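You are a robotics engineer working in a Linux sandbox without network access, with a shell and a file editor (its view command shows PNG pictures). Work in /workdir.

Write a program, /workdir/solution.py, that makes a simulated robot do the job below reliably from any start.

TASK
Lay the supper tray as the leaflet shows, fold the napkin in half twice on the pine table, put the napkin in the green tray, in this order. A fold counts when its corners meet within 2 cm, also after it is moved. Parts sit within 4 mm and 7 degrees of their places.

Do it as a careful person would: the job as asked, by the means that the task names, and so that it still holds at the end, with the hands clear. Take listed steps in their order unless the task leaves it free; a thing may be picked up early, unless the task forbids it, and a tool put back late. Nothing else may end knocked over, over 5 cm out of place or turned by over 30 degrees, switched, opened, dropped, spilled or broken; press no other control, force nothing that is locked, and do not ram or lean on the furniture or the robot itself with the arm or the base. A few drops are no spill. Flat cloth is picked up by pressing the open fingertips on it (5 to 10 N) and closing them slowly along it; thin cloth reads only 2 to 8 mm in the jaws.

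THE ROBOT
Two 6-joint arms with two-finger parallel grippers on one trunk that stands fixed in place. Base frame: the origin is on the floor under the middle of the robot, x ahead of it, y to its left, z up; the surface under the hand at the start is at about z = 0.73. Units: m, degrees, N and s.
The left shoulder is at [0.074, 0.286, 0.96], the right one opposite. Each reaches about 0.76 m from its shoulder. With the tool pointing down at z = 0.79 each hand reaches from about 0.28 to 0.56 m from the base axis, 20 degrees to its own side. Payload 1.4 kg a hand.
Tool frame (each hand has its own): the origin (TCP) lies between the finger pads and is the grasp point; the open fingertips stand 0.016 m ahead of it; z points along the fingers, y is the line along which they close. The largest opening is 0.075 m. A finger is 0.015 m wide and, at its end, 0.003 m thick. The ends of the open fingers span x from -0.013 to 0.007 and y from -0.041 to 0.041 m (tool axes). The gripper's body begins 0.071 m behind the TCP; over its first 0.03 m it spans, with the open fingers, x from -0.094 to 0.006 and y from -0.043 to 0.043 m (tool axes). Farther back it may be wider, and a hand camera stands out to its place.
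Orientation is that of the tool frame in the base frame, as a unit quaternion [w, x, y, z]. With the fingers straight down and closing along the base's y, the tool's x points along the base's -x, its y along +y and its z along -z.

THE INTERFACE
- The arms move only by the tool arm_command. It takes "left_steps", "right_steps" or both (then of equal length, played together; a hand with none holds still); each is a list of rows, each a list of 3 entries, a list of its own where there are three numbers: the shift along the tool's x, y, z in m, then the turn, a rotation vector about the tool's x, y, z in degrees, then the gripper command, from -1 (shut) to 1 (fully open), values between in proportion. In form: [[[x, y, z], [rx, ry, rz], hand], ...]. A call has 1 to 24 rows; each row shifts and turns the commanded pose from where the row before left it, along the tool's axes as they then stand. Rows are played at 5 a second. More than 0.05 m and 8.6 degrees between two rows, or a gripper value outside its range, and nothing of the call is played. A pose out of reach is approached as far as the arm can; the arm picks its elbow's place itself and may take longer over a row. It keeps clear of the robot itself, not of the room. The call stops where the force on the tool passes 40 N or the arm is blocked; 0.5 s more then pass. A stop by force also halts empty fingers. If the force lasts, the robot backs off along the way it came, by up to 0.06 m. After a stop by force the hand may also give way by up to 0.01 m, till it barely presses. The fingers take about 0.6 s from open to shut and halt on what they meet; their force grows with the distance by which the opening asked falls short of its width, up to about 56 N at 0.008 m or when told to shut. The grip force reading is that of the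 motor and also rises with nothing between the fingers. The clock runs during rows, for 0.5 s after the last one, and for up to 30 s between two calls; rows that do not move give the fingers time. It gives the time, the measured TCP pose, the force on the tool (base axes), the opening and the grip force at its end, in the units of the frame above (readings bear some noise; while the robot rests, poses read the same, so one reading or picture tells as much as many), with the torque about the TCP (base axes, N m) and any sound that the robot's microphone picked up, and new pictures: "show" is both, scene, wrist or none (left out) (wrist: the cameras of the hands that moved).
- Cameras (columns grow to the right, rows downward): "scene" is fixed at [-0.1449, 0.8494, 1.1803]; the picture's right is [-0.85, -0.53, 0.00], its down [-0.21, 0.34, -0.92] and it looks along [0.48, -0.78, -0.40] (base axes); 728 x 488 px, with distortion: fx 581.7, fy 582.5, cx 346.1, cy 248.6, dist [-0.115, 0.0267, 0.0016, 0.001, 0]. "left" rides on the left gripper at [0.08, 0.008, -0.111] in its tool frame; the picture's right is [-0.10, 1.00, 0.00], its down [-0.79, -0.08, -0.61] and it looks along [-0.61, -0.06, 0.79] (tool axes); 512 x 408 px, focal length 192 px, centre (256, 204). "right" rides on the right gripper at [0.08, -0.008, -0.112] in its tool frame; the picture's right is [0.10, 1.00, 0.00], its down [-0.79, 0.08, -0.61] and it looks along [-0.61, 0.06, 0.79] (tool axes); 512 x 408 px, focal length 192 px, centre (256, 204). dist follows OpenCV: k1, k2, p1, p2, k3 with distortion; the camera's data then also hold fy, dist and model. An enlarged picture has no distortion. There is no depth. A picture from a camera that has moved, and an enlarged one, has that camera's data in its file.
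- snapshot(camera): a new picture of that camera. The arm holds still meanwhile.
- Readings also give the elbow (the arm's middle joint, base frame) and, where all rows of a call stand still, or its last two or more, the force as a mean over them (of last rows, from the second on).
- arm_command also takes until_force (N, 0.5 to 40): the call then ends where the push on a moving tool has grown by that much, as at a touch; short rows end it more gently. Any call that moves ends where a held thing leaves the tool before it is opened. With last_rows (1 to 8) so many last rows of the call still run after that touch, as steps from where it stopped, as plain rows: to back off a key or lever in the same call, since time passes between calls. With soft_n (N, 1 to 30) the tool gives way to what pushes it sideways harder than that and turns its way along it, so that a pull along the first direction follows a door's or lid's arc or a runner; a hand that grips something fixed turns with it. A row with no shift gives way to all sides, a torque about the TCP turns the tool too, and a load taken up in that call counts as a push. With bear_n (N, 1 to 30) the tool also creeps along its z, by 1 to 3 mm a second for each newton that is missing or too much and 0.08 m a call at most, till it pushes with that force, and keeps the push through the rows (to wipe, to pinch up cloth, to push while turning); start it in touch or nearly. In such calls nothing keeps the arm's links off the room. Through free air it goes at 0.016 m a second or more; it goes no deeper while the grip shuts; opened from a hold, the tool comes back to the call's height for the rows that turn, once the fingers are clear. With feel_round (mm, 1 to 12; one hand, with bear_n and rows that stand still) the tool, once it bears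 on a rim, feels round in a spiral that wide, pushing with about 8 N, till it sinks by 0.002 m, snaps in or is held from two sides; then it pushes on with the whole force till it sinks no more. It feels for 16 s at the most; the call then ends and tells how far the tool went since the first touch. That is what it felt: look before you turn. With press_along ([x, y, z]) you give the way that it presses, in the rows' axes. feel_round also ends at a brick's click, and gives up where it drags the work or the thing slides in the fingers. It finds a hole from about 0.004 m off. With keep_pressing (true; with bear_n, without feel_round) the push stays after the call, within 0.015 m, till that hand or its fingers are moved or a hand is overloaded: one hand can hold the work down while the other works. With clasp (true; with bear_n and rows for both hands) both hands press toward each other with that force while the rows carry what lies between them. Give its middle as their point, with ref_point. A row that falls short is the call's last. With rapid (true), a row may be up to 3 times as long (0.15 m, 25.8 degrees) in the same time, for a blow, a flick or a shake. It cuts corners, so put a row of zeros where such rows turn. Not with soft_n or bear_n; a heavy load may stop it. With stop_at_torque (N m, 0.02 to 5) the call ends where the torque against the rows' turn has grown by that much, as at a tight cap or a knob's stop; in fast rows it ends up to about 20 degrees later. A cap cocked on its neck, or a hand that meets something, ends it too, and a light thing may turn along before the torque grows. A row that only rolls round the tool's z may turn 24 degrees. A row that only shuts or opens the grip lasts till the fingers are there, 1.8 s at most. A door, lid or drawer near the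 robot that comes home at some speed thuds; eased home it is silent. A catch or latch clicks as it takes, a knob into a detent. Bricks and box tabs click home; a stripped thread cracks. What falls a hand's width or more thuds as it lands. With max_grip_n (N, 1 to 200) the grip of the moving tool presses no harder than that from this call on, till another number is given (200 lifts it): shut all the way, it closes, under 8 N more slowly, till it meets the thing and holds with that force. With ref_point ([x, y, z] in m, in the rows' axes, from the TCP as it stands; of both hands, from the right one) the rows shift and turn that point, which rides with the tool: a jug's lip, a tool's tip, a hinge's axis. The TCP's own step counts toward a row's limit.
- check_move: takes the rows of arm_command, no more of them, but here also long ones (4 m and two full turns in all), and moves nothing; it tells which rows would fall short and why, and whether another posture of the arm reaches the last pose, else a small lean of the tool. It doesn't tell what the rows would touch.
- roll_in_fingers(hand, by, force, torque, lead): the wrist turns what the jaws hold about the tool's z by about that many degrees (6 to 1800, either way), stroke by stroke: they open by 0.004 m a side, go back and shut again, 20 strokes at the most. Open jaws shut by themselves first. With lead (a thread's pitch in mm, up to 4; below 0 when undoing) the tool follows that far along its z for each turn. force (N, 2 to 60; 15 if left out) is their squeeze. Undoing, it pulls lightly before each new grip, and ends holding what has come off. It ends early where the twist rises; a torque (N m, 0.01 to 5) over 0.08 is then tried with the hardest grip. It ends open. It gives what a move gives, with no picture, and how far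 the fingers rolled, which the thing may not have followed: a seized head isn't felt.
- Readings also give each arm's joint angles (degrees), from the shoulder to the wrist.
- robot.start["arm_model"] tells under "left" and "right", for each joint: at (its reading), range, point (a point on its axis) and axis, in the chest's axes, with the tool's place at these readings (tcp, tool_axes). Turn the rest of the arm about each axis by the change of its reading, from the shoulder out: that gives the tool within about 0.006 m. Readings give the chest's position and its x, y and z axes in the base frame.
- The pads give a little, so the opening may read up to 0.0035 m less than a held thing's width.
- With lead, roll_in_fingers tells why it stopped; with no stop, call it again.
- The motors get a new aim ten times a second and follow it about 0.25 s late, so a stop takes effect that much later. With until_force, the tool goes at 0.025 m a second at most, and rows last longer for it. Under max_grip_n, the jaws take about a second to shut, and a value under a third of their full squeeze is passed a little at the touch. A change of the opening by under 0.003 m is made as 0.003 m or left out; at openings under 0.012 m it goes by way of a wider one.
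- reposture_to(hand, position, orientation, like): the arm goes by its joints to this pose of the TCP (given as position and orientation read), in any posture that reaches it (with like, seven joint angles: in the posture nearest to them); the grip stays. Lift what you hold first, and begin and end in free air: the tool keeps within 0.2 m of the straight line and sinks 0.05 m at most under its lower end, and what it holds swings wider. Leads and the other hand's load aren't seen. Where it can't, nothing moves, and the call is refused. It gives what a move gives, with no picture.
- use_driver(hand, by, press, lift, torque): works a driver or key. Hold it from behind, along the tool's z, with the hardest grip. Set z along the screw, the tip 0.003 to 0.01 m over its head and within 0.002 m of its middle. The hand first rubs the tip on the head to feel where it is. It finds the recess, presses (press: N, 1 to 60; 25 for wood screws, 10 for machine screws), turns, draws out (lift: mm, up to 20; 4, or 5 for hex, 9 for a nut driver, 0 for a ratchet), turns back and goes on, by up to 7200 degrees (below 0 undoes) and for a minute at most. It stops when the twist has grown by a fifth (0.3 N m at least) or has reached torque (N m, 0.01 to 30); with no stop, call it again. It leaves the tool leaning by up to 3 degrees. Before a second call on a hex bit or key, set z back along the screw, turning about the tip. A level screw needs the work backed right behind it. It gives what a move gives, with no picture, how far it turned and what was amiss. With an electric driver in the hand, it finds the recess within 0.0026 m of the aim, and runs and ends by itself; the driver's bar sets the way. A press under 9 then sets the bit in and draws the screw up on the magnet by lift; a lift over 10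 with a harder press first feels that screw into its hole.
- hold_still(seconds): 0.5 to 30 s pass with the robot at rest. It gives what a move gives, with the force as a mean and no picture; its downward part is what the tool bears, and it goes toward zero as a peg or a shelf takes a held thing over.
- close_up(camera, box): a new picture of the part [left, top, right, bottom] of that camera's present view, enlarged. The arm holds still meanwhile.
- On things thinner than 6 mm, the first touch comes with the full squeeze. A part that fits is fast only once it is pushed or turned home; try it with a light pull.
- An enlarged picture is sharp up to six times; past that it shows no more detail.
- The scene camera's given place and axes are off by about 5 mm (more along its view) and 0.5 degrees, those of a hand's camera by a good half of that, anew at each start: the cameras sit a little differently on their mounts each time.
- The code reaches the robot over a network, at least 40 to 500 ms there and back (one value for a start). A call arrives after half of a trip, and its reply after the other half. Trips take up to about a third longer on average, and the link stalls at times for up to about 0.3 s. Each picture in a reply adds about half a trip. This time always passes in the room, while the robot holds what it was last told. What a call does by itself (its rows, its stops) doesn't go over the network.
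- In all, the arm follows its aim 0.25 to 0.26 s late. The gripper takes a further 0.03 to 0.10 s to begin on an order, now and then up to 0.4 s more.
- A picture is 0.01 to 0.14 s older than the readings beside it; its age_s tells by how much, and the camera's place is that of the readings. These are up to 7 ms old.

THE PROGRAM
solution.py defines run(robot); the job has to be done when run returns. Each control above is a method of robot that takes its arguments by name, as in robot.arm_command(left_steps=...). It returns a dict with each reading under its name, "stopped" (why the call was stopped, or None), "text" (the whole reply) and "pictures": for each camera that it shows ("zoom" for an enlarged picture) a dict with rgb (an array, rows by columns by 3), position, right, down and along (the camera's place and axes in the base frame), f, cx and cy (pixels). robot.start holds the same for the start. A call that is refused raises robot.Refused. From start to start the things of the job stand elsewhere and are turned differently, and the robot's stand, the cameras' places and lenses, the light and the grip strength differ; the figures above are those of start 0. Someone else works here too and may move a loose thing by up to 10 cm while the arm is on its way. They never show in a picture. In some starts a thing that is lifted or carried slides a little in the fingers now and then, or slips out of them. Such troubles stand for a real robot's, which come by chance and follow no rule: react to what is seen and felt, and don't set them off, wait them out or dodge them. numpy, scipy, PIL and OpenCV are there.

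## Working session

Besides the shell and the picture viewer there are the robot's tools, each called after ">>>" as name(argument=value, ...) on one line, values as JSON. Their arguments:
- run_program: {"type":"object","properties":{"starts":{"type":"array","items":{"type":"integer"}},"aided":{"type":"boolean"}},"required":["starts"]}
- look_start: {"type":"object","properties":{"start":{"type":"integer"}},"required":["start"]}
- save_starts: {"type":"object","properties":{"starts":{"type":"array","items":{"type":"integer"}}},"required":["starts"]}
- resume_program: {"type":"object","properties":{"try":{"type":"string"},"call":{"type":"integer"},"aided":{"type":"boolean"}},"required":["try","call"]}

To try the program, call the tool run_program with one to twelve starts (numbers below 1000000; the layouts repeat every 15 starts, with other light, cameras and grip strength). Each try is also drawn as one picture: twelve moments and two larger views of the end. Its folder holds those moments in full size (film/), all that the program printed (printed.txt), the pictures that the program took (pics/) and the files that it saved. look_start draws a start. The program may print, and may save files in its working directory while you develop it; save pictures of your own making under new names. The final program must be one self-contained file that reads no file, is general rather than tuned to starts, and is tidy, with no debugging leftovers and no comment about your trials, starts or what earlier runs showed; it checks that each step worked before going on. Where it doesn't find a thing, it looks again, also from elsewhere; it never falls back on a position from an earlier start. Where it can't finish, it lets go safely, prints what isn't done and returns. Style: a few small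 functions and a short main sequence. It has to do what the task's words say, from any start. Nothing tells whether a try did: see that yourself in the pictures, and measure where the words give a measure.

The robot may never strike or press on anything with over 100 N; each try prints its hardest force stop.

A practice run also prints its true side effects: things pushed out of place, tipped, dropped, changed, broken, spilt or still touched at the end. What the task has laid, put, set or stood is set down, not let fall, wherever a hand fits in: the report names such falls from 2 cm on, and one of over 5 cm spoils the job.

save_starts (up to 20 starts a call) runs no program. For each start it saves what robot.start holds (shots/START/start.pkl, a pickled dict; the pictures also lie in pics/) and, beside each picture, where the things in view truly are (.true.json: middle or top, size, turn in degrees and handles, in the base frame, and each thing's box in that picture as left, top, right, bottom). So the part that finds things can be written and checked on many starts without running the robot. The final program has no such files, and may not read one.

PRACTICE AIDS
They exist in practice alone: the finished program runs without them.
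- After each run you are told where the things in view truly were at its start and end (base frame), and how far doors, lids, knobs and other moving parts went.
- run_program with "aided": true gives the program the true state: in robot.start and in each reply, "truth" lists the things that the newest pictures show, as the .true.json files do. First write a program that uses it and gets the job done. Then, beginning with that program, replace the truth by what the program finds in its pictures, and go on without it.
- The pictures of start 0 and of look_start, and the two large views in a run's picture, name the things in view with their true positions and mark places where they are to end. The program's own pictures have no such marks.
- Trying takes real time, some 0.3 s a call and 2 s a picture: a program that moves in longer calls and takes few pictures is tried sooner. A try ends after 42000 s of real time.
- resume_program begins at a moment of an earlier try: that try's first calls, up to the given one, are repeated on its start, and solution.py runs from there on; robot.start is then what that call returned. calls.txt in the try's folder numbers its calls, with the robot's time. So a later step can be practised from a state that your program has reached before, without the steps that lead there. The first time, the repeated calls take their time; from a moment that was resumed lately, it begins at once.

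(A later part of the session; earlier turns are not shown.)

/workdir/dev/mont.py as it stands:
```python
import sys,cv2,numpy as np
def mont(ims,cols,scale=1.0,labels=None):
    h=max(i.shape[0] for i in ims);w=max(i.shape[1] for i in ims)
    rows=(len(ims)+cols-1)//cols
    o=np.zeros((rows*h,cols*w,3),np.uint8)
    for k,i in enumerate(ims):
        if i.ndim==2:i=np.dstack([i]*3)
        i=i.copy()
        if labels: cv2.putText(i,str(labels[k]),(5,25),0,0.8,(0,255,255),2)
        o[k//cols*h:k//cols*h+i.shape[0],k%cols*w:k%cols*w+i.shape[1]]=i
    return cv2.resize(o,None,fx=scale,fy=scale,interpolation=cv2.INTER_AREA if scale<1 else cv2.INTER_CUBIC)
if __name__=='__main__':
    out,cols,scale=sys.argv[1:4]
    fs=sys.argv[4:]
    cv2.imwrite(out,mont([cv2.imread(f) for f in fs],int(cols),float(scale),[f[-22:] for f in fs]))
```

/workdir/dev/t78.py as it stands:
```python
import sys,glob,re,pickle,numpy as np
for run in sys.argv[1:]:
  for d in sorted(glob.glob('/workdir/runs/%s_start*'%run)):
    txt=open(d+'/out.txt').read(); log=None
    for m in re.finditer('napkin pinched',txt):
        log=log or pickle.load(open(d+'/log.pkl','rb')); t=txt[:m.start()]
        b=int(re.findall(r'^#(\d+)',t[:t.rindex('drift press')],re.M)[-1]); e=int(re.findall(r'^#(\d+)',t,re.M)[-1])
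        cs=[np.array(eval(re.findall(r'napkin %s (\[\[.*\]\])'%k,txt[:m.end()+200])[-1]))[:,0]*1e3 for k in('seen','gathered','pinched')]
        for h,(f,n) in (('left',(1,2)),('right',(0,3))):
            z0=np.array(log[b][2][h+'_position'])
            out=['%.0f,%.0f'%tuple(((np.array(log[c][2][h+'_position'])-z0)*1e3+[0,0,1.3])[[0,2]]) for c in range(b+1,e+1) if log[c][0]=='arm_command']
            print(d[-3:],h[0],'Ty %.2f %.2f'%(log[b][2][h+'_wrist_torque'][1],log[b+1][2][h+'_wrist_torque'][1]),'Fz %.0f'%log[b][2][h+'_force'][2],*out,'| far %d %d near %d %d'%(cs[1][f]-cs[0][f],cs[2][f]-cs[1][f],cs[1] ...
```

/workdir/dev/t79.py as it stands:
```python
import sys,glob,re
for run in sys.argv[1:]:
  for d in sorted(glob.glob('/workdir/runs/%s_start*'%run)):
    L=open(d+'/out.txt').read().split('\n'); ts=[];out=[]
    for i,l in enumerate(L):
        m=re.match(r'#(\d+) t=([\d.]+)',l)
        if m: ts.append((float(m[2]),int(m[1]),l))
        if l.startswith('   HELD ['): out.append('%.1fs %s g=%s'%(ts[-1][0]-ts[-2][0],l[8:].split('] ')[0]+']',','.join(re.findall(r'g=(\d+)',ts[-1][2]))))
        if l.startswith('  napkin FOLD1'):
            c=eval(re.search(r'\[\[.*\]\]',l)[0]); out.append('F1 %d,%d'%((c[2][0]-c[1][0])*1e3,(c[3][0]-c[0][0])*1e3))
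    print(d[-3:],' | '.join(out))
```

```bash
cd /workdir; cat src/b_models.py src/e_survey.py
```

```text
# ---------------------------------------------------------------- what things look like

class Edge(namedtuple("Edge", "rows outward colour top_only")):
    """The outermost of some rows of points, one under the other; its colour falls off outward.

    With top_only it counts only where the topmost row is outermost.
    """

    def seen_from(self, camera):
        rays = self.rows - camera[:3, 3]
        outermost = np.arctan2(np.sum(rays * self.outward, axis=2), -rays[..., 2]).argmax(axis=0)
        points = self.rows[outermost, np.arange(len(outermost))]
        return points, np.cross(UP, self.outward), ~(self.top_only & (outermost > 0))


class Silhouette(namedtuple("Silhouette", "body cover colour")):
    """The outline of a convex body, where another one does not cover it."""

    def seen_from(self, camera):
        def flat(points):
            local = apply(np.linalg.inv(camera), points)
            return np.float32(1000 * local[:, :2] / local[:, 2:])

        corners = self.body[cv2.convexHull(flat(self.body), clockwise=True, returnPoints=False).ravel()]
        points = np.concatenate([np.linspace(a, b, 1 + int(np.linalg.norm(b - a) / 0.004), endpoint=False)
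                                 for a, b in zip(corners, np.roll(corners, -1, axis=0))])
        ways, cover = np.roll(points, -1, axis=0) - points, cv2.convexHull(flat(self.cover))
        shown = [cv2.pointPolygonTest(cover, point.tolist(), True) < -5 for point in flat(points + ways / 2)]
        return points + ways / 2, unit(ways), np.array(shown)


PINE_WARMTH, PINE_TINT, PINE_LIGHT = 0.39, 0.04, 115
CONTRAST = {
    "red": lambda r, g, b: r - 1.6 * g + 0.45 * b,
    "gold": lambda r, g, b: g - 0.6 * b,
    "green": lambda r, g, b: (1.5 * g - r - 0.5 * b) * 70 / (g + 60),
    "celadon": lambda r, g, b: 1.6 * g - r,
    "navy": lambda r, g, b: b - r,
    "white": lambda r, g, b: np.minimum(r, b),
}


def lathed(profile):
    return np.concatenate([circle(radius) + z * UP for radius, z in profile])


def round_edge(profile, colour, top_only=False, centre=(0, 0), sense=1):
    return Edge(lathed(profile).reshape(len(profile), -1, 3) + (*centre, 0), sense * circle(1.0), colour, top_only)


def straight_edges(corners, heights, colour, trim, top_only=False):
    """The sides of an anticlockwise polygon, without its corners."""
    corners, edges = np.pad(corners, ((0, 0), (0, 1))), []
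    for a, b in zip(corners, np.roll(corners, -1, axis=0)):
        along, count = unit(b - a), max(6, int(np.linalg.norm(b - a) / 0.008))
        rows = np.array([np.linspace(a + trim * along, b - trim * along, count) + z * UP for z in heights])
        edges.append(Edge(rows, np.tile(np.cross(along, UP), (count, 1)), colour, top_only))
    return edges


def rectangle(x, y):
    return np.array([(x, y), (-x, y), (-x, -y), (x, -y)])


TRAY_HALF, TRAY_FLOOR, REST_TOP = (0.085, 0.1375), 0.005, 0.0195
GREEN_HALF, GREEN_FLOOR, GREEN_RIM = 0.105, 0.005, 0.030
STICK_HALF, STICK_THICK, STAND_TOP = 0.106, 0.007, 0.0135
NAPKIN, CLOTH = 0.322, 0.0013

# What stands in the hands' way: half its ground plan, its height, and how much it leans back.
Box = namedtuple("Box", "half height slope")
BOXES = {
    "tray": Box(TRAY_HALF, 0.012, 0),
    "green tray": Box((GREEN_HALF, GREEN_HALF), GREEN_RIM, 0),
    "stand": Box((0.032, 0.095), 0.02, 0),
    "leaflet": Box((0.09, 0.21), 0.27, 0.7),
}

# The rim's radius and height, the same for points down the wall, and the radius of the foot.
Vessel = namedtuple("Vessel", "radius height wall foot colour")
VESSELS = {
    "rice bowl": Vessel(0.0497, 0.0545, [(0.0497, 0.0545), (0.043, 0.023)], 0.0243, "white"),
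    "relish dish": Vessel(0.0287, 0.0265, [(0.0265, 0.0265), (0.0287, 0.0255), (0.0273, 0.013)], 0.0182, "green"),
    "tea cup": Vessel(0.0267, 0.0575, [(0.0267, 0.0575), (0.0255, 0.02), (0.0248, 0.014)], 0.0201, "navy"),
}
FOOT, RING = 0.006, 0.0043    # the height of the feet, and how far outside them the tray's gold rings run
STICKS = ("first chopstick", "second chopstick")

# The leaflet's steps, as places in the tray's frame: x away from the diner, y to the diner's left.
PLACES = {
    "rice bowl": (0.0225, 0.078, TRAY_FLOOR),
    "relish dish": (0.030, -0.018, TRAY_FLOOR),
    "tea cup": (0.030, -0.094, TRAY_FLOOR),
    "first chopstick": (-0.0615, 0, REST_TOP + STICK_THICK / 2),
    "second chopstick": (-0.05, 0, REST_TOP + STICK_THICK / 2),
}
# The jaws' opening before a thing is taken, while it is held, and to let it go.
OPENINGS = {"rice bowl": (0.03, 0.005, 0.02), "relish dish": (WIDE, 0.057, 0.068),
            "tea cup": (WIDE, 0.053, 0.066), **dict.fromkeys(STICKS, (0.018, 0.006, 0.0095))}

STICK_PLAN = rectangle(0.003, STICK_HALF) * [(0.8, 1), (0.8, 1), (1.17, 1), (1.17, 1)]
# A chopstick's outline, and that of its top alone for when its sides are in the shade. The third edge is the thick end.
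STICK_OUTLINES = [straight_edges(STICK_PLAN, heights, "white", 0.001) for heights in ((0.003, -0.003), (0.003,))]
BODIES = {**{name: lathed([*v.wall, (v.foot, 0)]) for name, v in VESSELS.items()},
          **dict.fromkeys(STICKS, np.concatenate([side.rows[0] for side in STICK_OUTLINES[0]]))}
EDGES = {
    # The vessels are known by their rims alone, as their glossy walls mirror what they stand on.
    "rice bowl": [round_edge([VESSELS["rice bowl"][:2]], "white")],
    "relish dish": [round_edge([VESSELS["relish dish"][:2]], "celadon")],
    "tea cup": [round_edge([(0.0267, 0.0575), (0.0255, 0.013)], "navy", True),
                round_edge([(0.0235, 0.0575)], "navy", sense=-1)],
    "tray": straight_edges(rectangle(*TRAY_HALF), (0.013, 0.004), "red", 0.016)
    + [round_edge([(v.foot + RING + sense * 0.002, z) for z in (0.010, TRAY_FLOOR)], "gold", True, PLACES[name][:2], sense)
       for name, v in VESSELS.items() for sense in (1, -1)],
    "green tray": straight_edges(rectangle(GREEN_HALF, GREEN_HALF), (GREEN_RIM, 0), "green", 0.02, True),
}


def held_edges(name):
    """A vessel in the hand shows from the side, so all of its outline is used."""
    vessel = VESSELS[name]
    body, foot = (lathed([*part, (vessel.foot, FOOT)]) for part in (vessel.wall, [(vessel.foot, 0)]))
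    return [Silhouette(body, foot, vessel.colour), Silhouette(foot, body, vessel.colour), *EDGES[name][1:]]


# Convex pieces of the gripper in the tool's frame; a finger's y counts from its inner face.
FINGER = [
    [(0.006, 0, TIP), (0.006, 0.003, TIP), (-0.009, 0, TIP), (-0.009, 0.003, TIP),
     (0.006, 0, -0.056), (0.006, 0.022, -0.056), (-0.05, 0, -0.056), (-0.05, 0.022, -0.056)],
    [(-0.009, 0, TIP), (-0.094, 0, -0.05), (-0.094, 0.008, -0.056), (0, 0, -0.056), (0, 0.02, -0.056)],
]
PALM = list(itertools.product((-0.09, 0.006), (-0.05, 0.05), (-0.056, -0.1)))
WRIST = [list(itertools.product((0.0, 0.1), (-0.025, 0.025), (-0.1, -0.135))),
         list(itertools.product((-0.09, 0.0), (-0.045, 0.045), (-0.1, -0.2)))]
FINGER_END = np.array([(0.005, 0.0077, -0.012), (0.006, 0.0027, 0.015), (0.006, 0.0002, TIP),
                       (-0.008, 0.0002, TIP), (-0.02, 0.0002, 0.004)])


def gripper_pieces(opening):
    return [(np.array(piece) + [0, opening / 2, 0]) * [1, side, 1]
            for piece in FINGER for side in (1, -1)] + [np.array(PALM)]


# ---------------------------------------------------------------- looking round

# Poses (x, y, z, yaw, tilt, roll) of the left and the right hand, well above all that stands on the table.
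LOOKOUTS = [
    ((0.33, 0.28, 0.93, 0, -5, 0), (0.30, -0.28, 0.93, 0, -5, 0)),
    ((0.38, 0.28, 0.90, 70, 5, 0), (0.36, -0.20, 0.88, -75, 10, 0)),
    ((0.35, -0.08, 0.90, -5, -5, -20), (0.45, -0.32, 0.93, 0, 0, 0)),
    ((0.40, 0.28, 0.88, -75, 15, 0), (0.38, -0.30, 0.88, 70, 15, 0)),
]
ON_TABLE = [0.05, 0.05, 1e-4, 1e-4, 1e-4, 0.2]    # how uncertain the place and the turn of a tray are at first
TRAYS = {"tray": ("red", TRAY_HALF, 0.008), "green tray": ("green", (GREEN_HALF, GREEN_HALF), 0.02)}


def lookout(x, y, z, *angles):
    return pose((x, y, z), pointing(*angles))


def find_tray(view, name, known):
    """Search the whole view for one of the trays; if its place is known, this tells the arm's errors."""
    estimate, (colour, half, height) = view.arm.estimate, TRAYS[name]
    masks = from_above(view, TABLE + height)
    score, x, y, yaw = best_match(masks[colour], ~masks[colour], masks["seen"], [rectangle(*half)], range(-40, 45, 8))
    TRACE("find", name, np.round([score, x, y, yaw], 3))  # DEV
    if score < 0.5:
        return False
    before = estimate.mean.copy(), estimate.cov.copy(), dict(estimate.slots)
    if not known:
        estimate.put(name, flat_pose(x, y, TABLE, yaw), ON_TABLE)
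    middle = view.pixels((x, y, TABLE))
    mean, _ = estimate.solve(lambda m: (view.pixels(estimate.get(name, m)[:3], view.camera(m)) - middle) / 4,
                             [view.arm.hand, name], estimate.mean, 99)
    if (known and fit(view, name, 0.014, mean=mean)) or fit(view, name, 0.025, mean=mean):
        return True
    estimate.mean, estimate.cov, estimate.slots = before
    return False


def find_wall(view):
    """Where the table ends to the right of the tray, counted from the tray's middle."""
    estimate, masks = view.arm.estimate, from_above(view)
    x, y = estimate.get("tray")[:2]
    rows, ys = np.abs(GRID[:, 0, 0] - x - 0.15) < 0.2, GRID[0, :, 1]
    bare = masks["wood"][rows].sum(axis=0) <= 0.25 * masks["seen"][rows].sum(axis=0)
    wall = ys[bare & (ys < y - TRAY_HALF[1] - 0.02)].max()
    TRACE("wall", wall - y)  # DEV
    return wall - y


def overview(arms):
    """The colour masks of the whole table, each half as the hand above it sees it."""
    estimate = arms[0].estimate
    x = max(estimate.get("tray")[0] - 0.02, 0.27)
    y = (estimate.get("tray")[1] + estimate.get("green tray")[1]) / 2
    reply = move({arm: [lookout(x, y + 0.15 * arm.side, 1.03, -8 * arm.side, 15)] for arm in arms},
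                 step=0.04, opening=WIDE, show="wrist")
    views = [View(arm, reply["pictures"][arm.hand]) for arm in arms]
    for view, (nearer, farther) in zip(views[::-1], itertools.permutations(TRAYS)):
        if not fit(view, nearer, 0.012):
            find_tray(view, nearer, False)
        fit(view, farther, 0.012)
    left, right = map(from_above, views)
    on_left = left["seen"] & ((GRID[..., 1] > y) | ~right["seen"])
    return {name: np.where(on_left, left[name], right[name]) for name in left if name != "rgb"}


def find_obstacles(estimate, masks):
    """Find the chopsticks' stand by its dark rails, and the leaflet by its lower edge."""
    ahead, left = np.moveaxis(GRID - estimate.get("tray")[:2], -1, 0)
    dark = masks["brown"] & (left > TRAY_HALF[1] + 0.01) & (ahead < 0.2)
    rails = [rectangle(0.014, 0.06), *(rectangle(0.035, 0.006) + (0, y) for y in (-0.063, 0.063))]
    score, x, y, yaw = best_match(dark, ~dark, masks["seen"], rails, range(-40, 41, 4))
    TRACE("stand", np.round([score, x, y, yaw], 3))  # DEV
    if score > 0.25:
        estimate.put("stand", flat_pose(x, y, TABLE, yaw), [0.01] * 6)
    paper = ndimage.binary_opening(masks["white"], iterations=3) & (ahead > 0.2)
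    foot = paper & np.roll(masks["wood"] | masks["cloth"], 7, axis=0)
    depth, width = BOXES["leaflet"].half
    score, x, y, yaw = best_match(foot, ~foot, masks["seen"], [rectangle(0.005, width)], range(-30, 31, 2))
    TRACE("leaflet", np.round([score, x, y, yaw], 3))  # DEV
    if score > 0.25:
        estimate.put("leaflet", flat_pose(x, y, TABLE, yaw) @ pose((depth - 0.007, 0, 0)), [0.01] * 6)


def survey(arms):
    """Look at the trays from several sides, which finds them and tells the arms' errors."""
    reply, known, walls, views = arms[0].robot.start, set(), [], {arm: [] for arm in arms}
    for poses in [None] + LOOKOUTS:
        if poses:
            reply = move({arm: [lookout(*p)] for arm, p in zip(arms, poses)}, show="wrist")
        for arm, nearest in zip(arms[::-1], TRAYS):
            view = View(arm, reply["pictures"][arm.hand])
            views[arm].append(view)
            for name in dict.fromkeys([nearest, "tray"]):
                if (name == nearest or name in known) and find_tray(view, name, name in known):
                    known.add(name)
            if nearest == "tray" and "tray" in known:
                walls.append(find_wall(view))
    for arm in arms:
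        view = View(arm, reply["pictures"][arm.hand])
        view.rgb = np.mean([v.rgb for v in views[arm]], axis=0)
        fit_fingers(view)
    if len(known) < len(TRAYS):
        raise Failed("the trays were not found")
    arm.estimate.reset("wall", arm.estimate.get("tray")[1] + np.median(walls), [0.01])
    find_obstacles(arm.estimate, overview(arms))
```

```bash
cd /workdir; python3 dev/t79.py 036; python3 dev/t78.py 036; python3 dev/nap.py 036 186 187 189; cat dev/tips.py | head -30
```

```text
180 6.7s [2.1, 2.1] g=30,28 | F1 -4,-2 | 2.5s [2.5] g=54
181 2.3s [1.6, 1.6] g=60,60 | F1 -5,-5 | 2.8s [2.4] g=60
182 2.0s [1.7, 2.0] g=58,32 | F1 -10,-6 | 2.1s [2.0] g=58 | 1.9s [2.0] g=58
184 1.8s [1.9, 1.9] g=51,52 | F1 -8,-7 | 6.6s [8.0] g=50 | 2.2s [2.3] g=51
185 2.5s [1.9, 1.6] g=51,56 | F1 -4,-6 | 2.8s [2.6] g=56
186 1.8s [2.0, 1.8] g=31,55 | F1 0,-3 | 1.8s [2.6] g=55
187 2.3s [1.7, 1.7] g=51,51 | F1 -2,-9 | 2.3s [2.7] g=51
188 11.7s [1.9, 1.9] g=51,28 | 2.3s [0.0, 1.9] g=34,30
189 2.4s [1.9, 1.9] g=52,50 | F1 -4,-8 | 1.8s [0.0] g=38 | 2.1s [2.4] g=52
190 6.7s [1.6, 1.6] g=58,59 | F1 -41,-5 | 1.7s [2.1] g=58
191 2.2s [1.8, 1.8] g=55,55 | F1 -5,-7 | 1.8s [2.4] g=55
194 
180 l Ty 0.24 0.01 Fz 9 -2,1 -1,4 -1,5 | far -16 2 near 15 2 o=2.1 dt 6.7
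180 r Ty -0.06 0.03 Fz 10 1,1 0,5 0,5 | far -16 -8 near 18 -2 o=2.1 dt 6.7
181 l Ty 0.25 -0.01 Fz 9 -1,1 -1,6 -1,7 | far -15 -4 near 15 0 o=1.6 dt 2.3
181 r Ty 0.09 0.02 Fz 11 0,2 1,5 1,7 | far -17 0 near 17 3 o=1.6 dt 2.3
182 l Ty 0.30 0.07 Fz 8 -5,1 -2,6 -3,8 | far -16 -2 near 11 4 o=1.7 dt 2.0
182 r Ty 0.28 -0.01 Fz 13 -1,1 -1,4 -1,5 | far -19 -1 near 18 2 o=2.0 dt 2.0
184 l Ty 0.26 0.11 Fz 9 -2,1 0,9 -0,7 -0,7 | far -16 -4 near 11 2 o=1.9 dt 1.8
184 r Ty 0.41 0.14 Fz 12 -2,1 1,12 -0,7 0,6 | far -16 -4 near 15 4 o=1.9 dt 1.8
185 l Ty 0.22 0.05 Fz 10 -1,1 1,4 2,6 2,7 | far -17 -3 near 16 -1 o=1.9 dt 2.5
185 r Ty 0.14 0.03 Fz 10 -1,2 0,5 0,5 2,9 | far -18 -1 near 14 8 o=1.6 dt 2.5
186 l Ty 0.11 -0.04 Fz 12 1,2 2,3 0,4 0,6 | far -15 -6 near 15 -1 o=2.0 dt 1.8
186 r Ty 0.18 0.03 Fz 10 -1,1 -1,5 -1,5 0,10 | far -15 -1 near 15 1 o=1.8 dt 1.8
187 l Ty 0.26 0.10 Fz 10 0,2 1,4 0,4 1,7 | far -15 -3 near 17 -1 o=1.7 dt 2.3
187 r Ty 0.28 0.10 Fz 11 -2,1 0,9 1,8 0,5 | far -16 -4 near 13 9 o=1.7 dt 2.3
188 l Ty 0.18 0.06 Fz 10 -1,1 1,5 -0,6 2,9 | far -16 -12 near 17 -3 o=1.9 dt 11.7
188 r Ty 0.02 0.00 Fz 11 -0,1 1,3 -1,5 -1,7 | far -16 -6 near 14 3 o=1.9 dt 11.7
188 l Ty 0.07 0.05 Fz 9 0,2 -0,5 -0,6 1,8 | far -15 2 near 16 -2 o=0.0 dt 2.3
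188 r Ty 0.01 -0.02 Fz 10 -0,1 1,3 0,6 -1,7 | far -17 -5 near 14 3 o=1.9 dt 2.3
189 l Ty 0.27 0.04 Fz 12 -1,1 -0,4 -0,4 0,8 | far -14 -3 near 15 -4 o=1.9 dt 2.4
189 r Ty 0.26 0.04 Fz 10 -2,1 5,14 2,3 3,3 | far -18 3 near 14 13 o=1.9 dt 2.4
190 l Ty 0.07 0.06 Fz 12 0,1 2,4 1,4 0,5 | far -18 8 near 17 12 o=1.6 dt 6.7
190 r Ty 0.18 -0.03 Fz 10 -3,1 -1,4 -1,4 -1,7 | far -16 -8 near 13 9 o=1.6 dt 6.7
191 l Ty 0.12 -0.07 Fz 10 -1,2 -2,4 -2,5 -1,8 | far -17 1 near 15 4 o=1.8 dt 2.2
191 r Ty 0.20 0.02 Fz 10 -2,2 0,7 -1,6 -2,5 | far -15 -5 near 13 4 o=1.8 dt 2.2
== 186 layout 6
      Trying the tea cup again: the tea cup is no longer there
  #225 gathered sides 289.0 280.0 top 0.751
      HELD [2.0, 1.8] [6.5, 10.3]
  #228 pinched  sides 284.0 278.0 top 0.753
  #233 FOLD1    c2-c1 [ 0  4 -1] c3-c0 [-3  6 -1] top 0.745
      NOTE ends [-255.    1.]
      HELD [2.6] [10.3]
  #245 scooped  c2-c1 [ 0  2 -1] c3-c0 [-4  2 -1] top 0.753
      NOTE ends [ 11. 185.]
  #248 down     c0 [ 604 -303  732] c1[-24  84  18] c2[-23  85  12] c3[-5  5 -1] max 89 top 0.766
  #252 FOLD2    c0 [ 604 -303  732] c1[ 1 -1  1] c2[-1  9  2] c3[-5  5 -1] max 10 top 0.757
      NOTE ends [-162.    1.]
  #269 creased  c0 [ 604 -303  732] c1[1 0 1] c2[-1 11  2] c3[-5  5 -1] max 11 top 0.755
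      NOTE ends [-162.   13.]
      HELD 2.0
  #278 held     c0 [ 604 -303  732] c1[1 0 1] c2[ 9 32  1] c3[-5  4 -1] max 33 top 0.758
  #290 carried  c0 [501 164 737] c1[2 4 0] c2[17 35  1] c3[-6  3 -1] max 39 top 0.782
      NOTE inside 0.995 7313
  #297 TRAY     c0 [501 164 737] c1[2 3 0] c2[18 34  1] c3[-6  3 -1] max 39 top 0.767
== 187 layout 7
  #244 gathered sides 289.0 294.0 top 0.746
      HELD [1.7, 1.7] [7.2, 5.1]
  #247 pinched  sides 287.0 281.0 top 0.747
  #252 FOLD1    c2-c1 [-2  0  0] c3-c0 [-9  6  0] top 0.744
      NOTE ends [-259.   -0.]
      HELD [2.7] [6.8]
  #264 scooped  c2-c1 [-4 -1  0] c3-c0 [-10   2  -1] top 0.752
      NOTE ends [  8. 180.]
  #267 down     c0 [ 680 -291  732] c1[-29  82  24] c2[-33  80  15] c3[-10   3  -1] max 90 top 0.78
  #271 FOLD2    c0 [ 680 -291  731] c1[ 7 -3  1] c2[ 2  8 10] c3[-10   3   0] max 18 top 0.752
      NOTE ends [-158.    0.]
  #288 creased  c0 [ 680 -291  732] c1[4 3 0] c2[-1 12  9] c3[-10   3  -1] max 16 top 0.75
      NOTE ends [-160.   12.]
      HELD 2.4
  #297 held     c0 [ 679 -292  732] c1[4 3 0] c2[ 0 12  9] c3[-10   4  -1] max 16 top 0.757
  #309 carried  c0 [546 237 737] c1[3 3 0] c2[ 0 10  7] c3[-9  3 -1] max 13 top 0.775
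      NOTE inside 1.0 6762
  #316 TRAY     c0 [546 237 737] c1[4 3 0] c2[ 1 10  7] c3[-9  3 -1] max 14 top 0.753
== 189 layout 9
  #213 gathered sides 286.0 291.0 top 0.746
      HELD [1.9, 1.9] [8.6, 3.6]
  #216 pinched  sides 287.0 281.0 top 0.749
  #221 FOLD1    c2-c1 [-4  3  0] c3-c0 [-8 10  0] top 0.743
      NOTE ends [-256.    0.]
      HELD [0.0] [6.8]
  #233 scooped  c2-c1 [-5  3  0] c3-c0 [-7  5 -1] top 0.744
      NOTE ends [-257.   11.]
      HELD [2.4] [10.2]
  #246 scooped  c2-c1 [-6  1  0] c3-c0 [-8  3 -1] top 0.753
      NOTE ends [ 19. 188.]
  #249 down     c0 [ 677 -288  732] c1[-26  79  25] c2[-33  78  11] c3[-9  6 -1] max 86 top 0.768
  #253 FOLD2    c0 [ 677 -288  731] c1[ 7 -3  2] c2[2 6 3] c3[-8  6  0] max 17 top 0.757
      NOTE ends [-160.    2.]
  #270 creased  c0 [ 677 -289  732] c1[3 2 0] c2[-1 12  2] c3[-9  6 -1] max 12 top 0.754
      NOTE ends [-155.   16.]
      HELD 2.4
  #279 held     c0 [ 678 -288  732] c1[2 2 0] c2[-1 13  2] c3[-8  5 -1] max 13 top 0.758
  #291 carried  c0 [533 230 736] c1[2 3 1] c2[ 1 14  3] c3[-7  6  0] max 14 top 0.774
      NOTE inside 1.0 6916
  #298 TRAY     c0 [533 230 736] c1[2 2 1] c2[ 1 14  3] c3[-6  6  0] max 14 top 0.757
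"""tips.py RUNGLOB marker offsets cols [box]: crops of the k-th last 'tips' close-ups before each marker line"""
import sys,glob,re,pickle,cv2
from mont import mont
ims=[];lab=[]
box=eval(sys.argv[5]) if len(sys.argv)>5 else (.2,.2,.85,.8)
for g in sys.argv[1].split(','):
  for d in sorted(glob.glob('/workdir/runs/'+g.replace('_','_start'))):
    txt=open(d+'/out.txt').read(); log=None
    for m in re.finditer(sys.argv[2],txt):
        log=log or pickle.load(open(d+'/log.pkl','rb'))
        cs=[int(c) for c in re.findall(r'^#(\d+) close_up',txt[:m.start()],re.M)]
        h=re.findall(r'HELD (.*)',txt[:m.start()])[-1]
        for k in eval(sys.argv[3]+','):
            im=cv2.imdecode(log[cs[-k]][2]['pictures']['zoom']['rgb'],1)[...,::-1]; H,W=im.shape[:2]
            im=im[int(box[1]*H):int(box[3]*H),int(box[0]*W):int(box[2]*W)]; f=(1900//int(sys.argv[4]))/im.shape[1]
            ims.append(cv2.resize(im,None,fx=f,fy=f,interpolation=cv2.INTER_AREA)); lab.append('%s:%d %s'%(d.split('start')[-1],cs[-k],h))
cv2.imwrite('/workdir/dev/m1.jpg',mont(ims,int(sys.argv[4]),1,lab))
```

```bash
cd /workdir/dev; python3 tips.py '036_186,036_187,036_189' 'napkin held' 3,2,1 3 '(.05,.05,.95,.95)'; grep -n -A14 'napkin creased' ../runs/036_start186/out.txt | cut -c1-220 | head -60
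```

```text
598:  napkin creased [[0.604, -0.303, 0.732], [0.605, -0.303, 0.733], [0.603, -0.292, 0.734], [0.599, -0.298, 0.731]] 0.755 0.27
599-#270 t=316.8   r12 [ 0.326 -0.337  0.95 ] F[-0.9, -0.8, -0.1] o=13.7 g=0
600-#271 close_up {'camera': 'scene', 'box': [254, 190, 368, 266]}
601-   reaching left 3 1
602-#272 t=320.9 {'show': 'wrist'}  l17 [ 0.538 -0.131  0.809] F[-0.9, 1.3, 0.1] o=39.6 g=0
603-   NOTE ends [-162.   13.]
604-#273 t=322.0 {'max_grip_n': 200}  l2 [ 0.538 -0.122  0.779] F[-0.1, -0.1, 0.4] o=39.6 g=0
605-#274 t=323.8   l6 [ 0.535 -0.12   0.752] F[-1.2, 0.2, 3.4] o=39.5 g=0
606-   drift press [-2.6 -0.  -2.9][0.5 0.5 0. ]
607-#275 t=325.6   l6 [ 0.54  -0.148  0.752] F[-1.4, 1.4, 0.4] o=39.6 g=0
608-   drift under [1.8 0.2 0.4][ 0.1  0.1 -0.1]
609-#276 close_up {'camera': 'left', 'box': [126, 70, 386, 278]}
610-#277 t=327.5   l6 [ 0.536 -0.139  0.743] F[1.2, -1.6, -0.1] o=2.0 g=55
611-   drift shut [-1.8 -1.3  8.7][0.3 0.6 0.1]
612-#278 close_up {'camera': 'left', 'box': [126, 70, 386, 278]}
```

View /workdir/dev/m1.jpg

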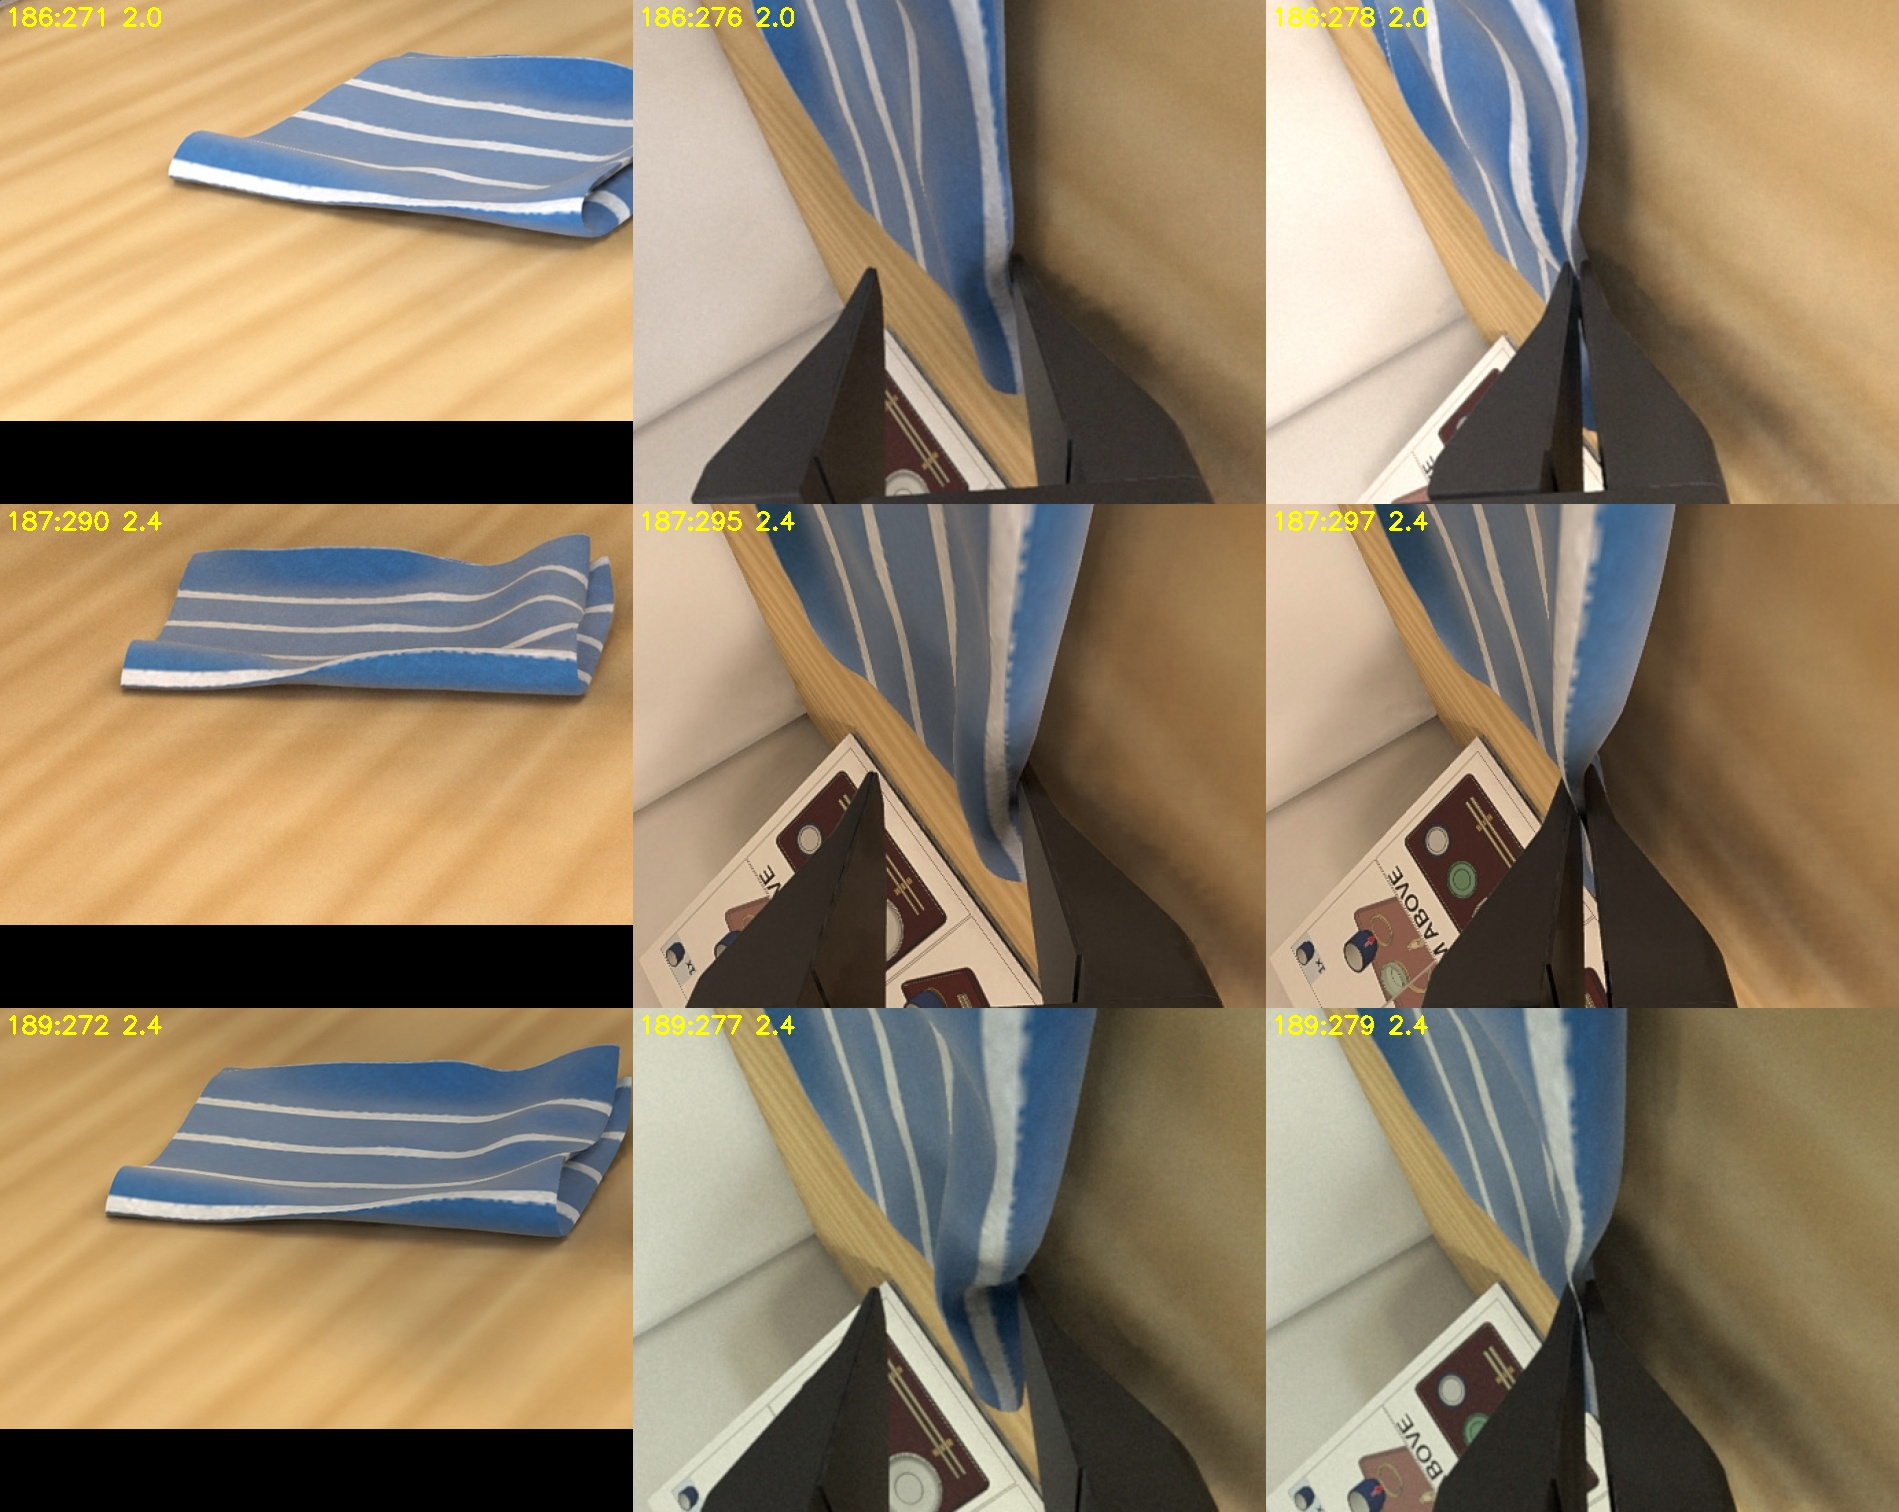

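```bash
cd /workdir/dev; python3 tips.py '036_186,036_187,036_181' 'napkin creased' 4,3,2,1 4 '(.1,.1,.9,.9)'; python3 nap.py 036 | grep -E '==|FOLD2|creased|held|TRAY|HELD [0-9]' | cut -c1-120; grep -h -A1 -E 'drift (under|shut)' ../runs/036_start*/out.txt | grep drift | paste - - | cut -c1-150
```

```text
== 180 layout 0
  #241 FOLD2    c0 [ 609 -300  731] c1[ 4 -6  1] c2[1 6 5] c3[-3  9  0] max 16 top 0.752
  #258 creased  c0 [ 610 -296  731] c1[4 2 1] c2[ 2 12  4] c3[-3  9  0] max 12 top 0.755
      HELD 2.3
  #267 held     c0 [ 610 -295  731] c1[3 2 1] c2[ 1 12  3] c3[-3  9  0] max 12 top 0.756
  #286 TRAY     c0 [573 263 737] c1[2 4 0] c2[-1 13  1] c3[-6  5 -1] max 13 top 0.758
== 181 layout 1
  #241 FOLD2    c0 [ 556 -289  731] c1[ 5 -6  1] c2[4 4 3] c3[-8  6  0] max 17 top 0.754
  #258 creased  c0 [ 555 -285  731] c1[ 8 -4  2] c2[6 3 3] c3[-8  6  0] max 18 top 0.749
      HELD 2.0
  #267 held     c0 [ 556 -288  731] c1[ 8 -1  2] c2[5 6 3] c3[-8  5  0] max 17 top 0.752
  #286 TRAY     c0 [361 211 737] c1[2 4 0] c2[ 0 11  1] c3[-8  4 -1] max 11 top 0.755
== 182 layout 2
  #256 FOLD2    c0 [ 612 -287  731] c1[  1 -10   0] c2[-13   3   3] c3[-8 11  0] max 22 top 0.765
  #273 creased  c0 [ 611 -283  731] c1[ 3 -8  0] c2[-10   3   2] c3[-8 11  0] max 21 top 0.759
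      HELD 2.0
  #282 held     c0 [ 611 -290  731] c1[ 2 -1  1] c2[-11   9   3] c3[-8 11  0] max 16 top 0.758
  #301 TRAY     c0 [453 161 737] c1[-1  2  1] c2[-13  10   2] c3[-10   6  -1] max 16 top 0.761
== 184 layout 4
  #299 FOLD2    c0 [ 669 -280  731] c1[ -1 -12   0] c2[-7  1  3] c3[-12   8   0] max 22 top 0.753
  #316 creased  c0 [ 668 -273  731] c1[ 1 -9  0] c2[-5  3  3] c3[-11   8   0] max 20 top 0.75
      HELD 1.9
  #325 held     c0 [ 669 -279  731] c1[ 0 -6  1] c2[-6  6  3] c3[-12   8   0] max 18 top 0.753
  #344 TRAY     c0 [522 217 737] c1[-1  1  1] c2[-7 13  2] c3[-13   3  -1] max 14 top 0.757
== 185 layout 5
  #230 FOLD2    c0 [ 679 -293  732] c1[ 1 -6  0] c2[-3  2  2] c3[-8  5 -1] max 14 top 0.758
  #247 creased  c0 [ 679 -292  732] c1[0 0 1] c2[-3  9  2] c3[-8  5 -1] max 9 top 0.755
      HELD 2.2
  #256 held     c0 [ 679 -290  732] c1[-1  1  1] c2[-4 10  2] c3[-8  5 -1] max 10 top 0.753
  #275 TRAY     c0 [497 248 737] c1[-2  3  1] c2[-6 11  2] c3[-9  2 -1] max 12 top 0.756
== 186 layout 6
  #252 FOLD2    c0 [ 604 -303  732] c1[ 1 -1  1] c2[-1  9  2] c3[-5  5 -1] max 10 top 0.757
  #269 creased  c0 [ 604 -303  732] c1[1 0 1] c2[-1 11  2] c3[-5  5 -1] max 11 top 0.755
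      HELD 2.0
  #278 held     c0 [ 604 -303  732] c1[1 0 1] c2[ 9 32  1] c3[-5  4 -1] max 33 top 0.758
  #297 TRAY     c0 [501 164 737] c1[2 3 0] c2[18 34  1] c3[-6  3 -1] max 39 top 0.767
== 187 layout 7
  #271 FOLD2    c0 [ 680 -291  731] c1[ 7 -3  1] c2[ 2  8 10] c3[-10   3   0] max 18 top 0.752
  #288 creased  c0 [ 680 -291  732] c1[4 3 0] c2[-1 12  9] c3[-10   3  -1] max 16 top 0.75
      HELD 2.4
  #297 held     c0 [ 679 -292  732] c1[4 3 0] c2[ 0 12  9] c3[-10   4  -1] max 16 top 0.757
  #316 TRAY     c0 [546 237 737] c1[4 3 0] c2[ 1 10  7] c3[-9  3 -1] max 14 top 0.753
== 188 layout 8
== 189 layout 9
  #253 FOLD2    c0 [ 677 -288  731] c1[ 7 -3  2] c2[2 6 3] c3[-8  6  0] max 17 top 0.757
  #270 creased  c0 [ 677 -289  732] c1[3 2 0] c2[-1 12  2] c3[-9  6 -1] max 12 top 0.754
      HELD 2.4
  #279 held     c0 [ 678 -288  732] c1[2 2 0] c2[-1 13  2] c3[-8  5 -1] max 13 top 0.758
  #298 TRAY     c0 [533 230 736] c1[2 2 1] c2[ 1 14  3] c3[-6  6  0] max 14 top 0.757
== 190 layout 10
  #277 FOLD2    c0 [ 662 -287  731] c1[ 2 11  1] c2[-39   7  26] c3[-7 28  0] max 48 top 0.762
  #294 creased  c0 [ 660 -284  731] c1[ 2 12  1] c2[-38   7  23] c3[-7 28  0] max 45 top 0.762
      HELD 1.6
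  #303 held     c0 [ 661 -290  731] c1[ 1 12  1] c2[-38  12  24] c3[-7 28  0] max 46 top 0.761
  #322 TRAY     c0 [483 105 736] c1[ 3 11  2] c2[-26  14  11] c3[-3 24  0] max 31 top 0.76
== 191 layout 11
  #253 FOLD2    c0 [ 553 -299  731] c1[ 8 -2  1] c2[2 9 6] c3[-9  7  0] max 19 top 0.758
  #270 creased  c0 [ 553 -293  731] c1[8 5 0] c2[ 3 15  6] c3[-8  7  0] max 16 top 0.754
      HELD 2.4
  #279 held     c0 [ 553 -292  731] c1[8 4 1] c2[ 2 15  5] c3[-8  6  0] max 16 top 0.757
  #298 TRAY     c0 [368 262 737] c1[6 6 0] c2[ 1 14  1] c3[-8  6 -1] max 14 top 0.755
== 194 layout 14
   drift under [3.2 0.1 1.1][-0.  -0.1  0.3]	   drift shut [-1.8 -2.7 11.3][-0.2 -0.   0.1]
   drift under [3.9 1.3 1.8][-0.2 -0.1  0.1]	   drift shut [ 0.5 -0.  12.1][0.1 0.3 0.3]
   drift under [3.5 0.6 1.1][-0.2 -0.7  0.4]	   drift shut [ 0.7  2.2 10.9][-0.2  0.1  0.1]
   drift under [3.7 2.6 0.7][ 0.2 -0.   0.1]	   drift shut [ 0.8  1.7 11.6][0.2 0.2 0.3]
   drift under [4.2 1.6 0.9][ 0.  -0.2  0.4]	   drift shut [-0.7 -1.8  9.4][-0.1 -0.1  0.3]
   drift under [1.8 0.2 0.4][ 0.1  0.1 -0.1]	   drift shut [-1.8 -1.3  8.7][0.3 0.6 0.1]
   drift under [5.  1.4 1.8][0.  0.1 0.3]	   drift shut [ 2.4 -1.8 14.4][-0.3 -0.   0.4]
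   drift under [ 1.  -2.3  2.7][-0.4 -0.3 -0.1]	   drift shut [-1.3 -1.4 11. ][0.  0.1 0.5]
   drift under [ 2.8 -1.3  1.5][-0.  -0.3  0.4]	   drift shut [-0.7 -1.5 10.8][-0.2  0.2  0.3]
   drift under [1.4 0.4 0.8][-0.1  0.1  0.1]	   drift shut [ 0.3 -1.5 12.8][ 0.   0.2 -0.1]
```

View /workdir/dev/m1.jpg

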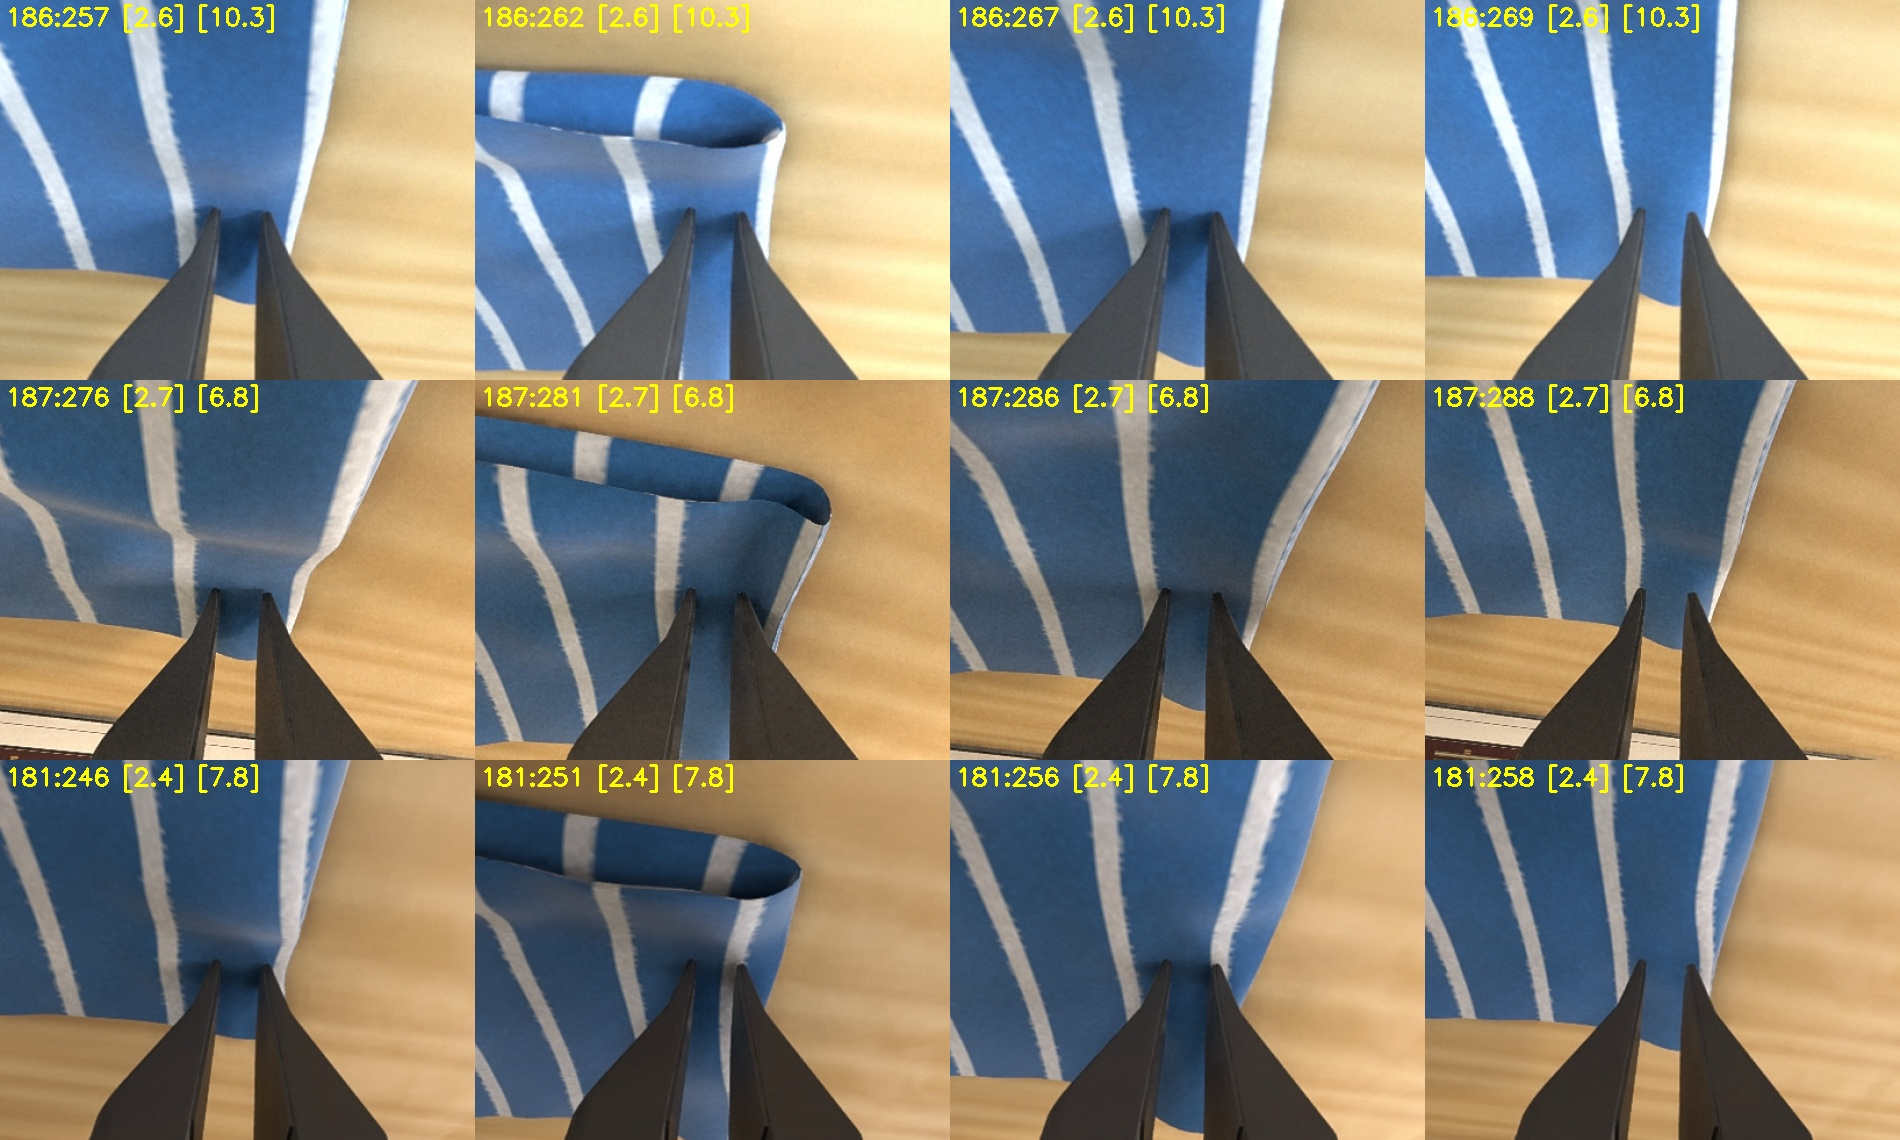

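```bash
cd /workdir/dev; grep -n -E "close_up|napkin (held|carried|TRAY)" ../runs/036_start186/out.txt | tail -9 | cut -c1-150; cat show2.py | head -20; python3 show2.py 2 1.3 036_186:276,278,290,297
```

```text
597:#269 close_up {'camera': 'right', 'box': [126, 70, 386, 278]}
600:#271 close_up {'camera': 'scene', 'box': [254, 190, 368, 266]}
609:#276 close_up {'camera': 'left', 'box': [126, 70, 386, 278]}
612:#278 close_up {'camera': 'left', 'box': [126, 70, 386, 278]}
614:  napkin held [[0.604, -0.303, 0.732], [0.605, -0.303, 0.733], [0.613, -0.271, 0.733], [0.599, -0.299, 0.731]] 0.758 0.27
626:#290 close_up {'camera': 'scene', 'box': [96, 240, 318, 389]}
627:  napkin carried [[0.501, 0.164, 0.737], [0.503, 0.168, 0.737], [0.518, 0.199, 0.738], [0.495, 0.167, 0.736]] 0.782 0.25
639:#297 close_up {'camera': 'scene', 'box': [127, 258, 310, 380]}
640:  napkin TRAY [[0.501, 0.164, 0.737], [0.503, 0.167, 0.737], [0.519, 0.198, 0.738], [0.495, 0.167, 0.736]] 0.767 0.28
import sys,pickle,cv2
from mont import mont
# show2.py cols scale run:i,j,a-b[cam] ...
ims=[];lab=[]
for a in sys.argv[3:]:
    run,idx=a.split(':'); log=pickle.load(open('/workdir/runs/'+run.replace('_','_start')+'/log.pkl','rb'))
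    for t in idx.split(','):
        cam=t[-1] if t[-1].isalpha() else ''; t=t.rstrip('lrs'); lo,hi=(t.split('-')*2)[:2]
        for i in range(int(lo),min(int(hi)+1,len(log))):
            for c,p in (log[i][2].get('pictures') or {}).items():
                c=log[i][1].get('camera',c)
                if cam and c[0]!=cam: continue
                im=p['rgb']; im=(cv2.imdecode(im,1) if im.ndim==1 else im)[...,::-1]
                f=min(512/im.shape[1],408/im.shape[0])
                if f<1: im=cv2.resize(im,None,fx=f,fy=f,interpolation=cv2.INTER_AREA)
                ims.append(im);lab.append(f'{run.split("_")[1]}:{i}{c[0]}')
cv2.imwrite('/workdir/dev/m1.jpg',mont(ims,int(sys.argv[1]),float(sys.argv[2]),lab))
```

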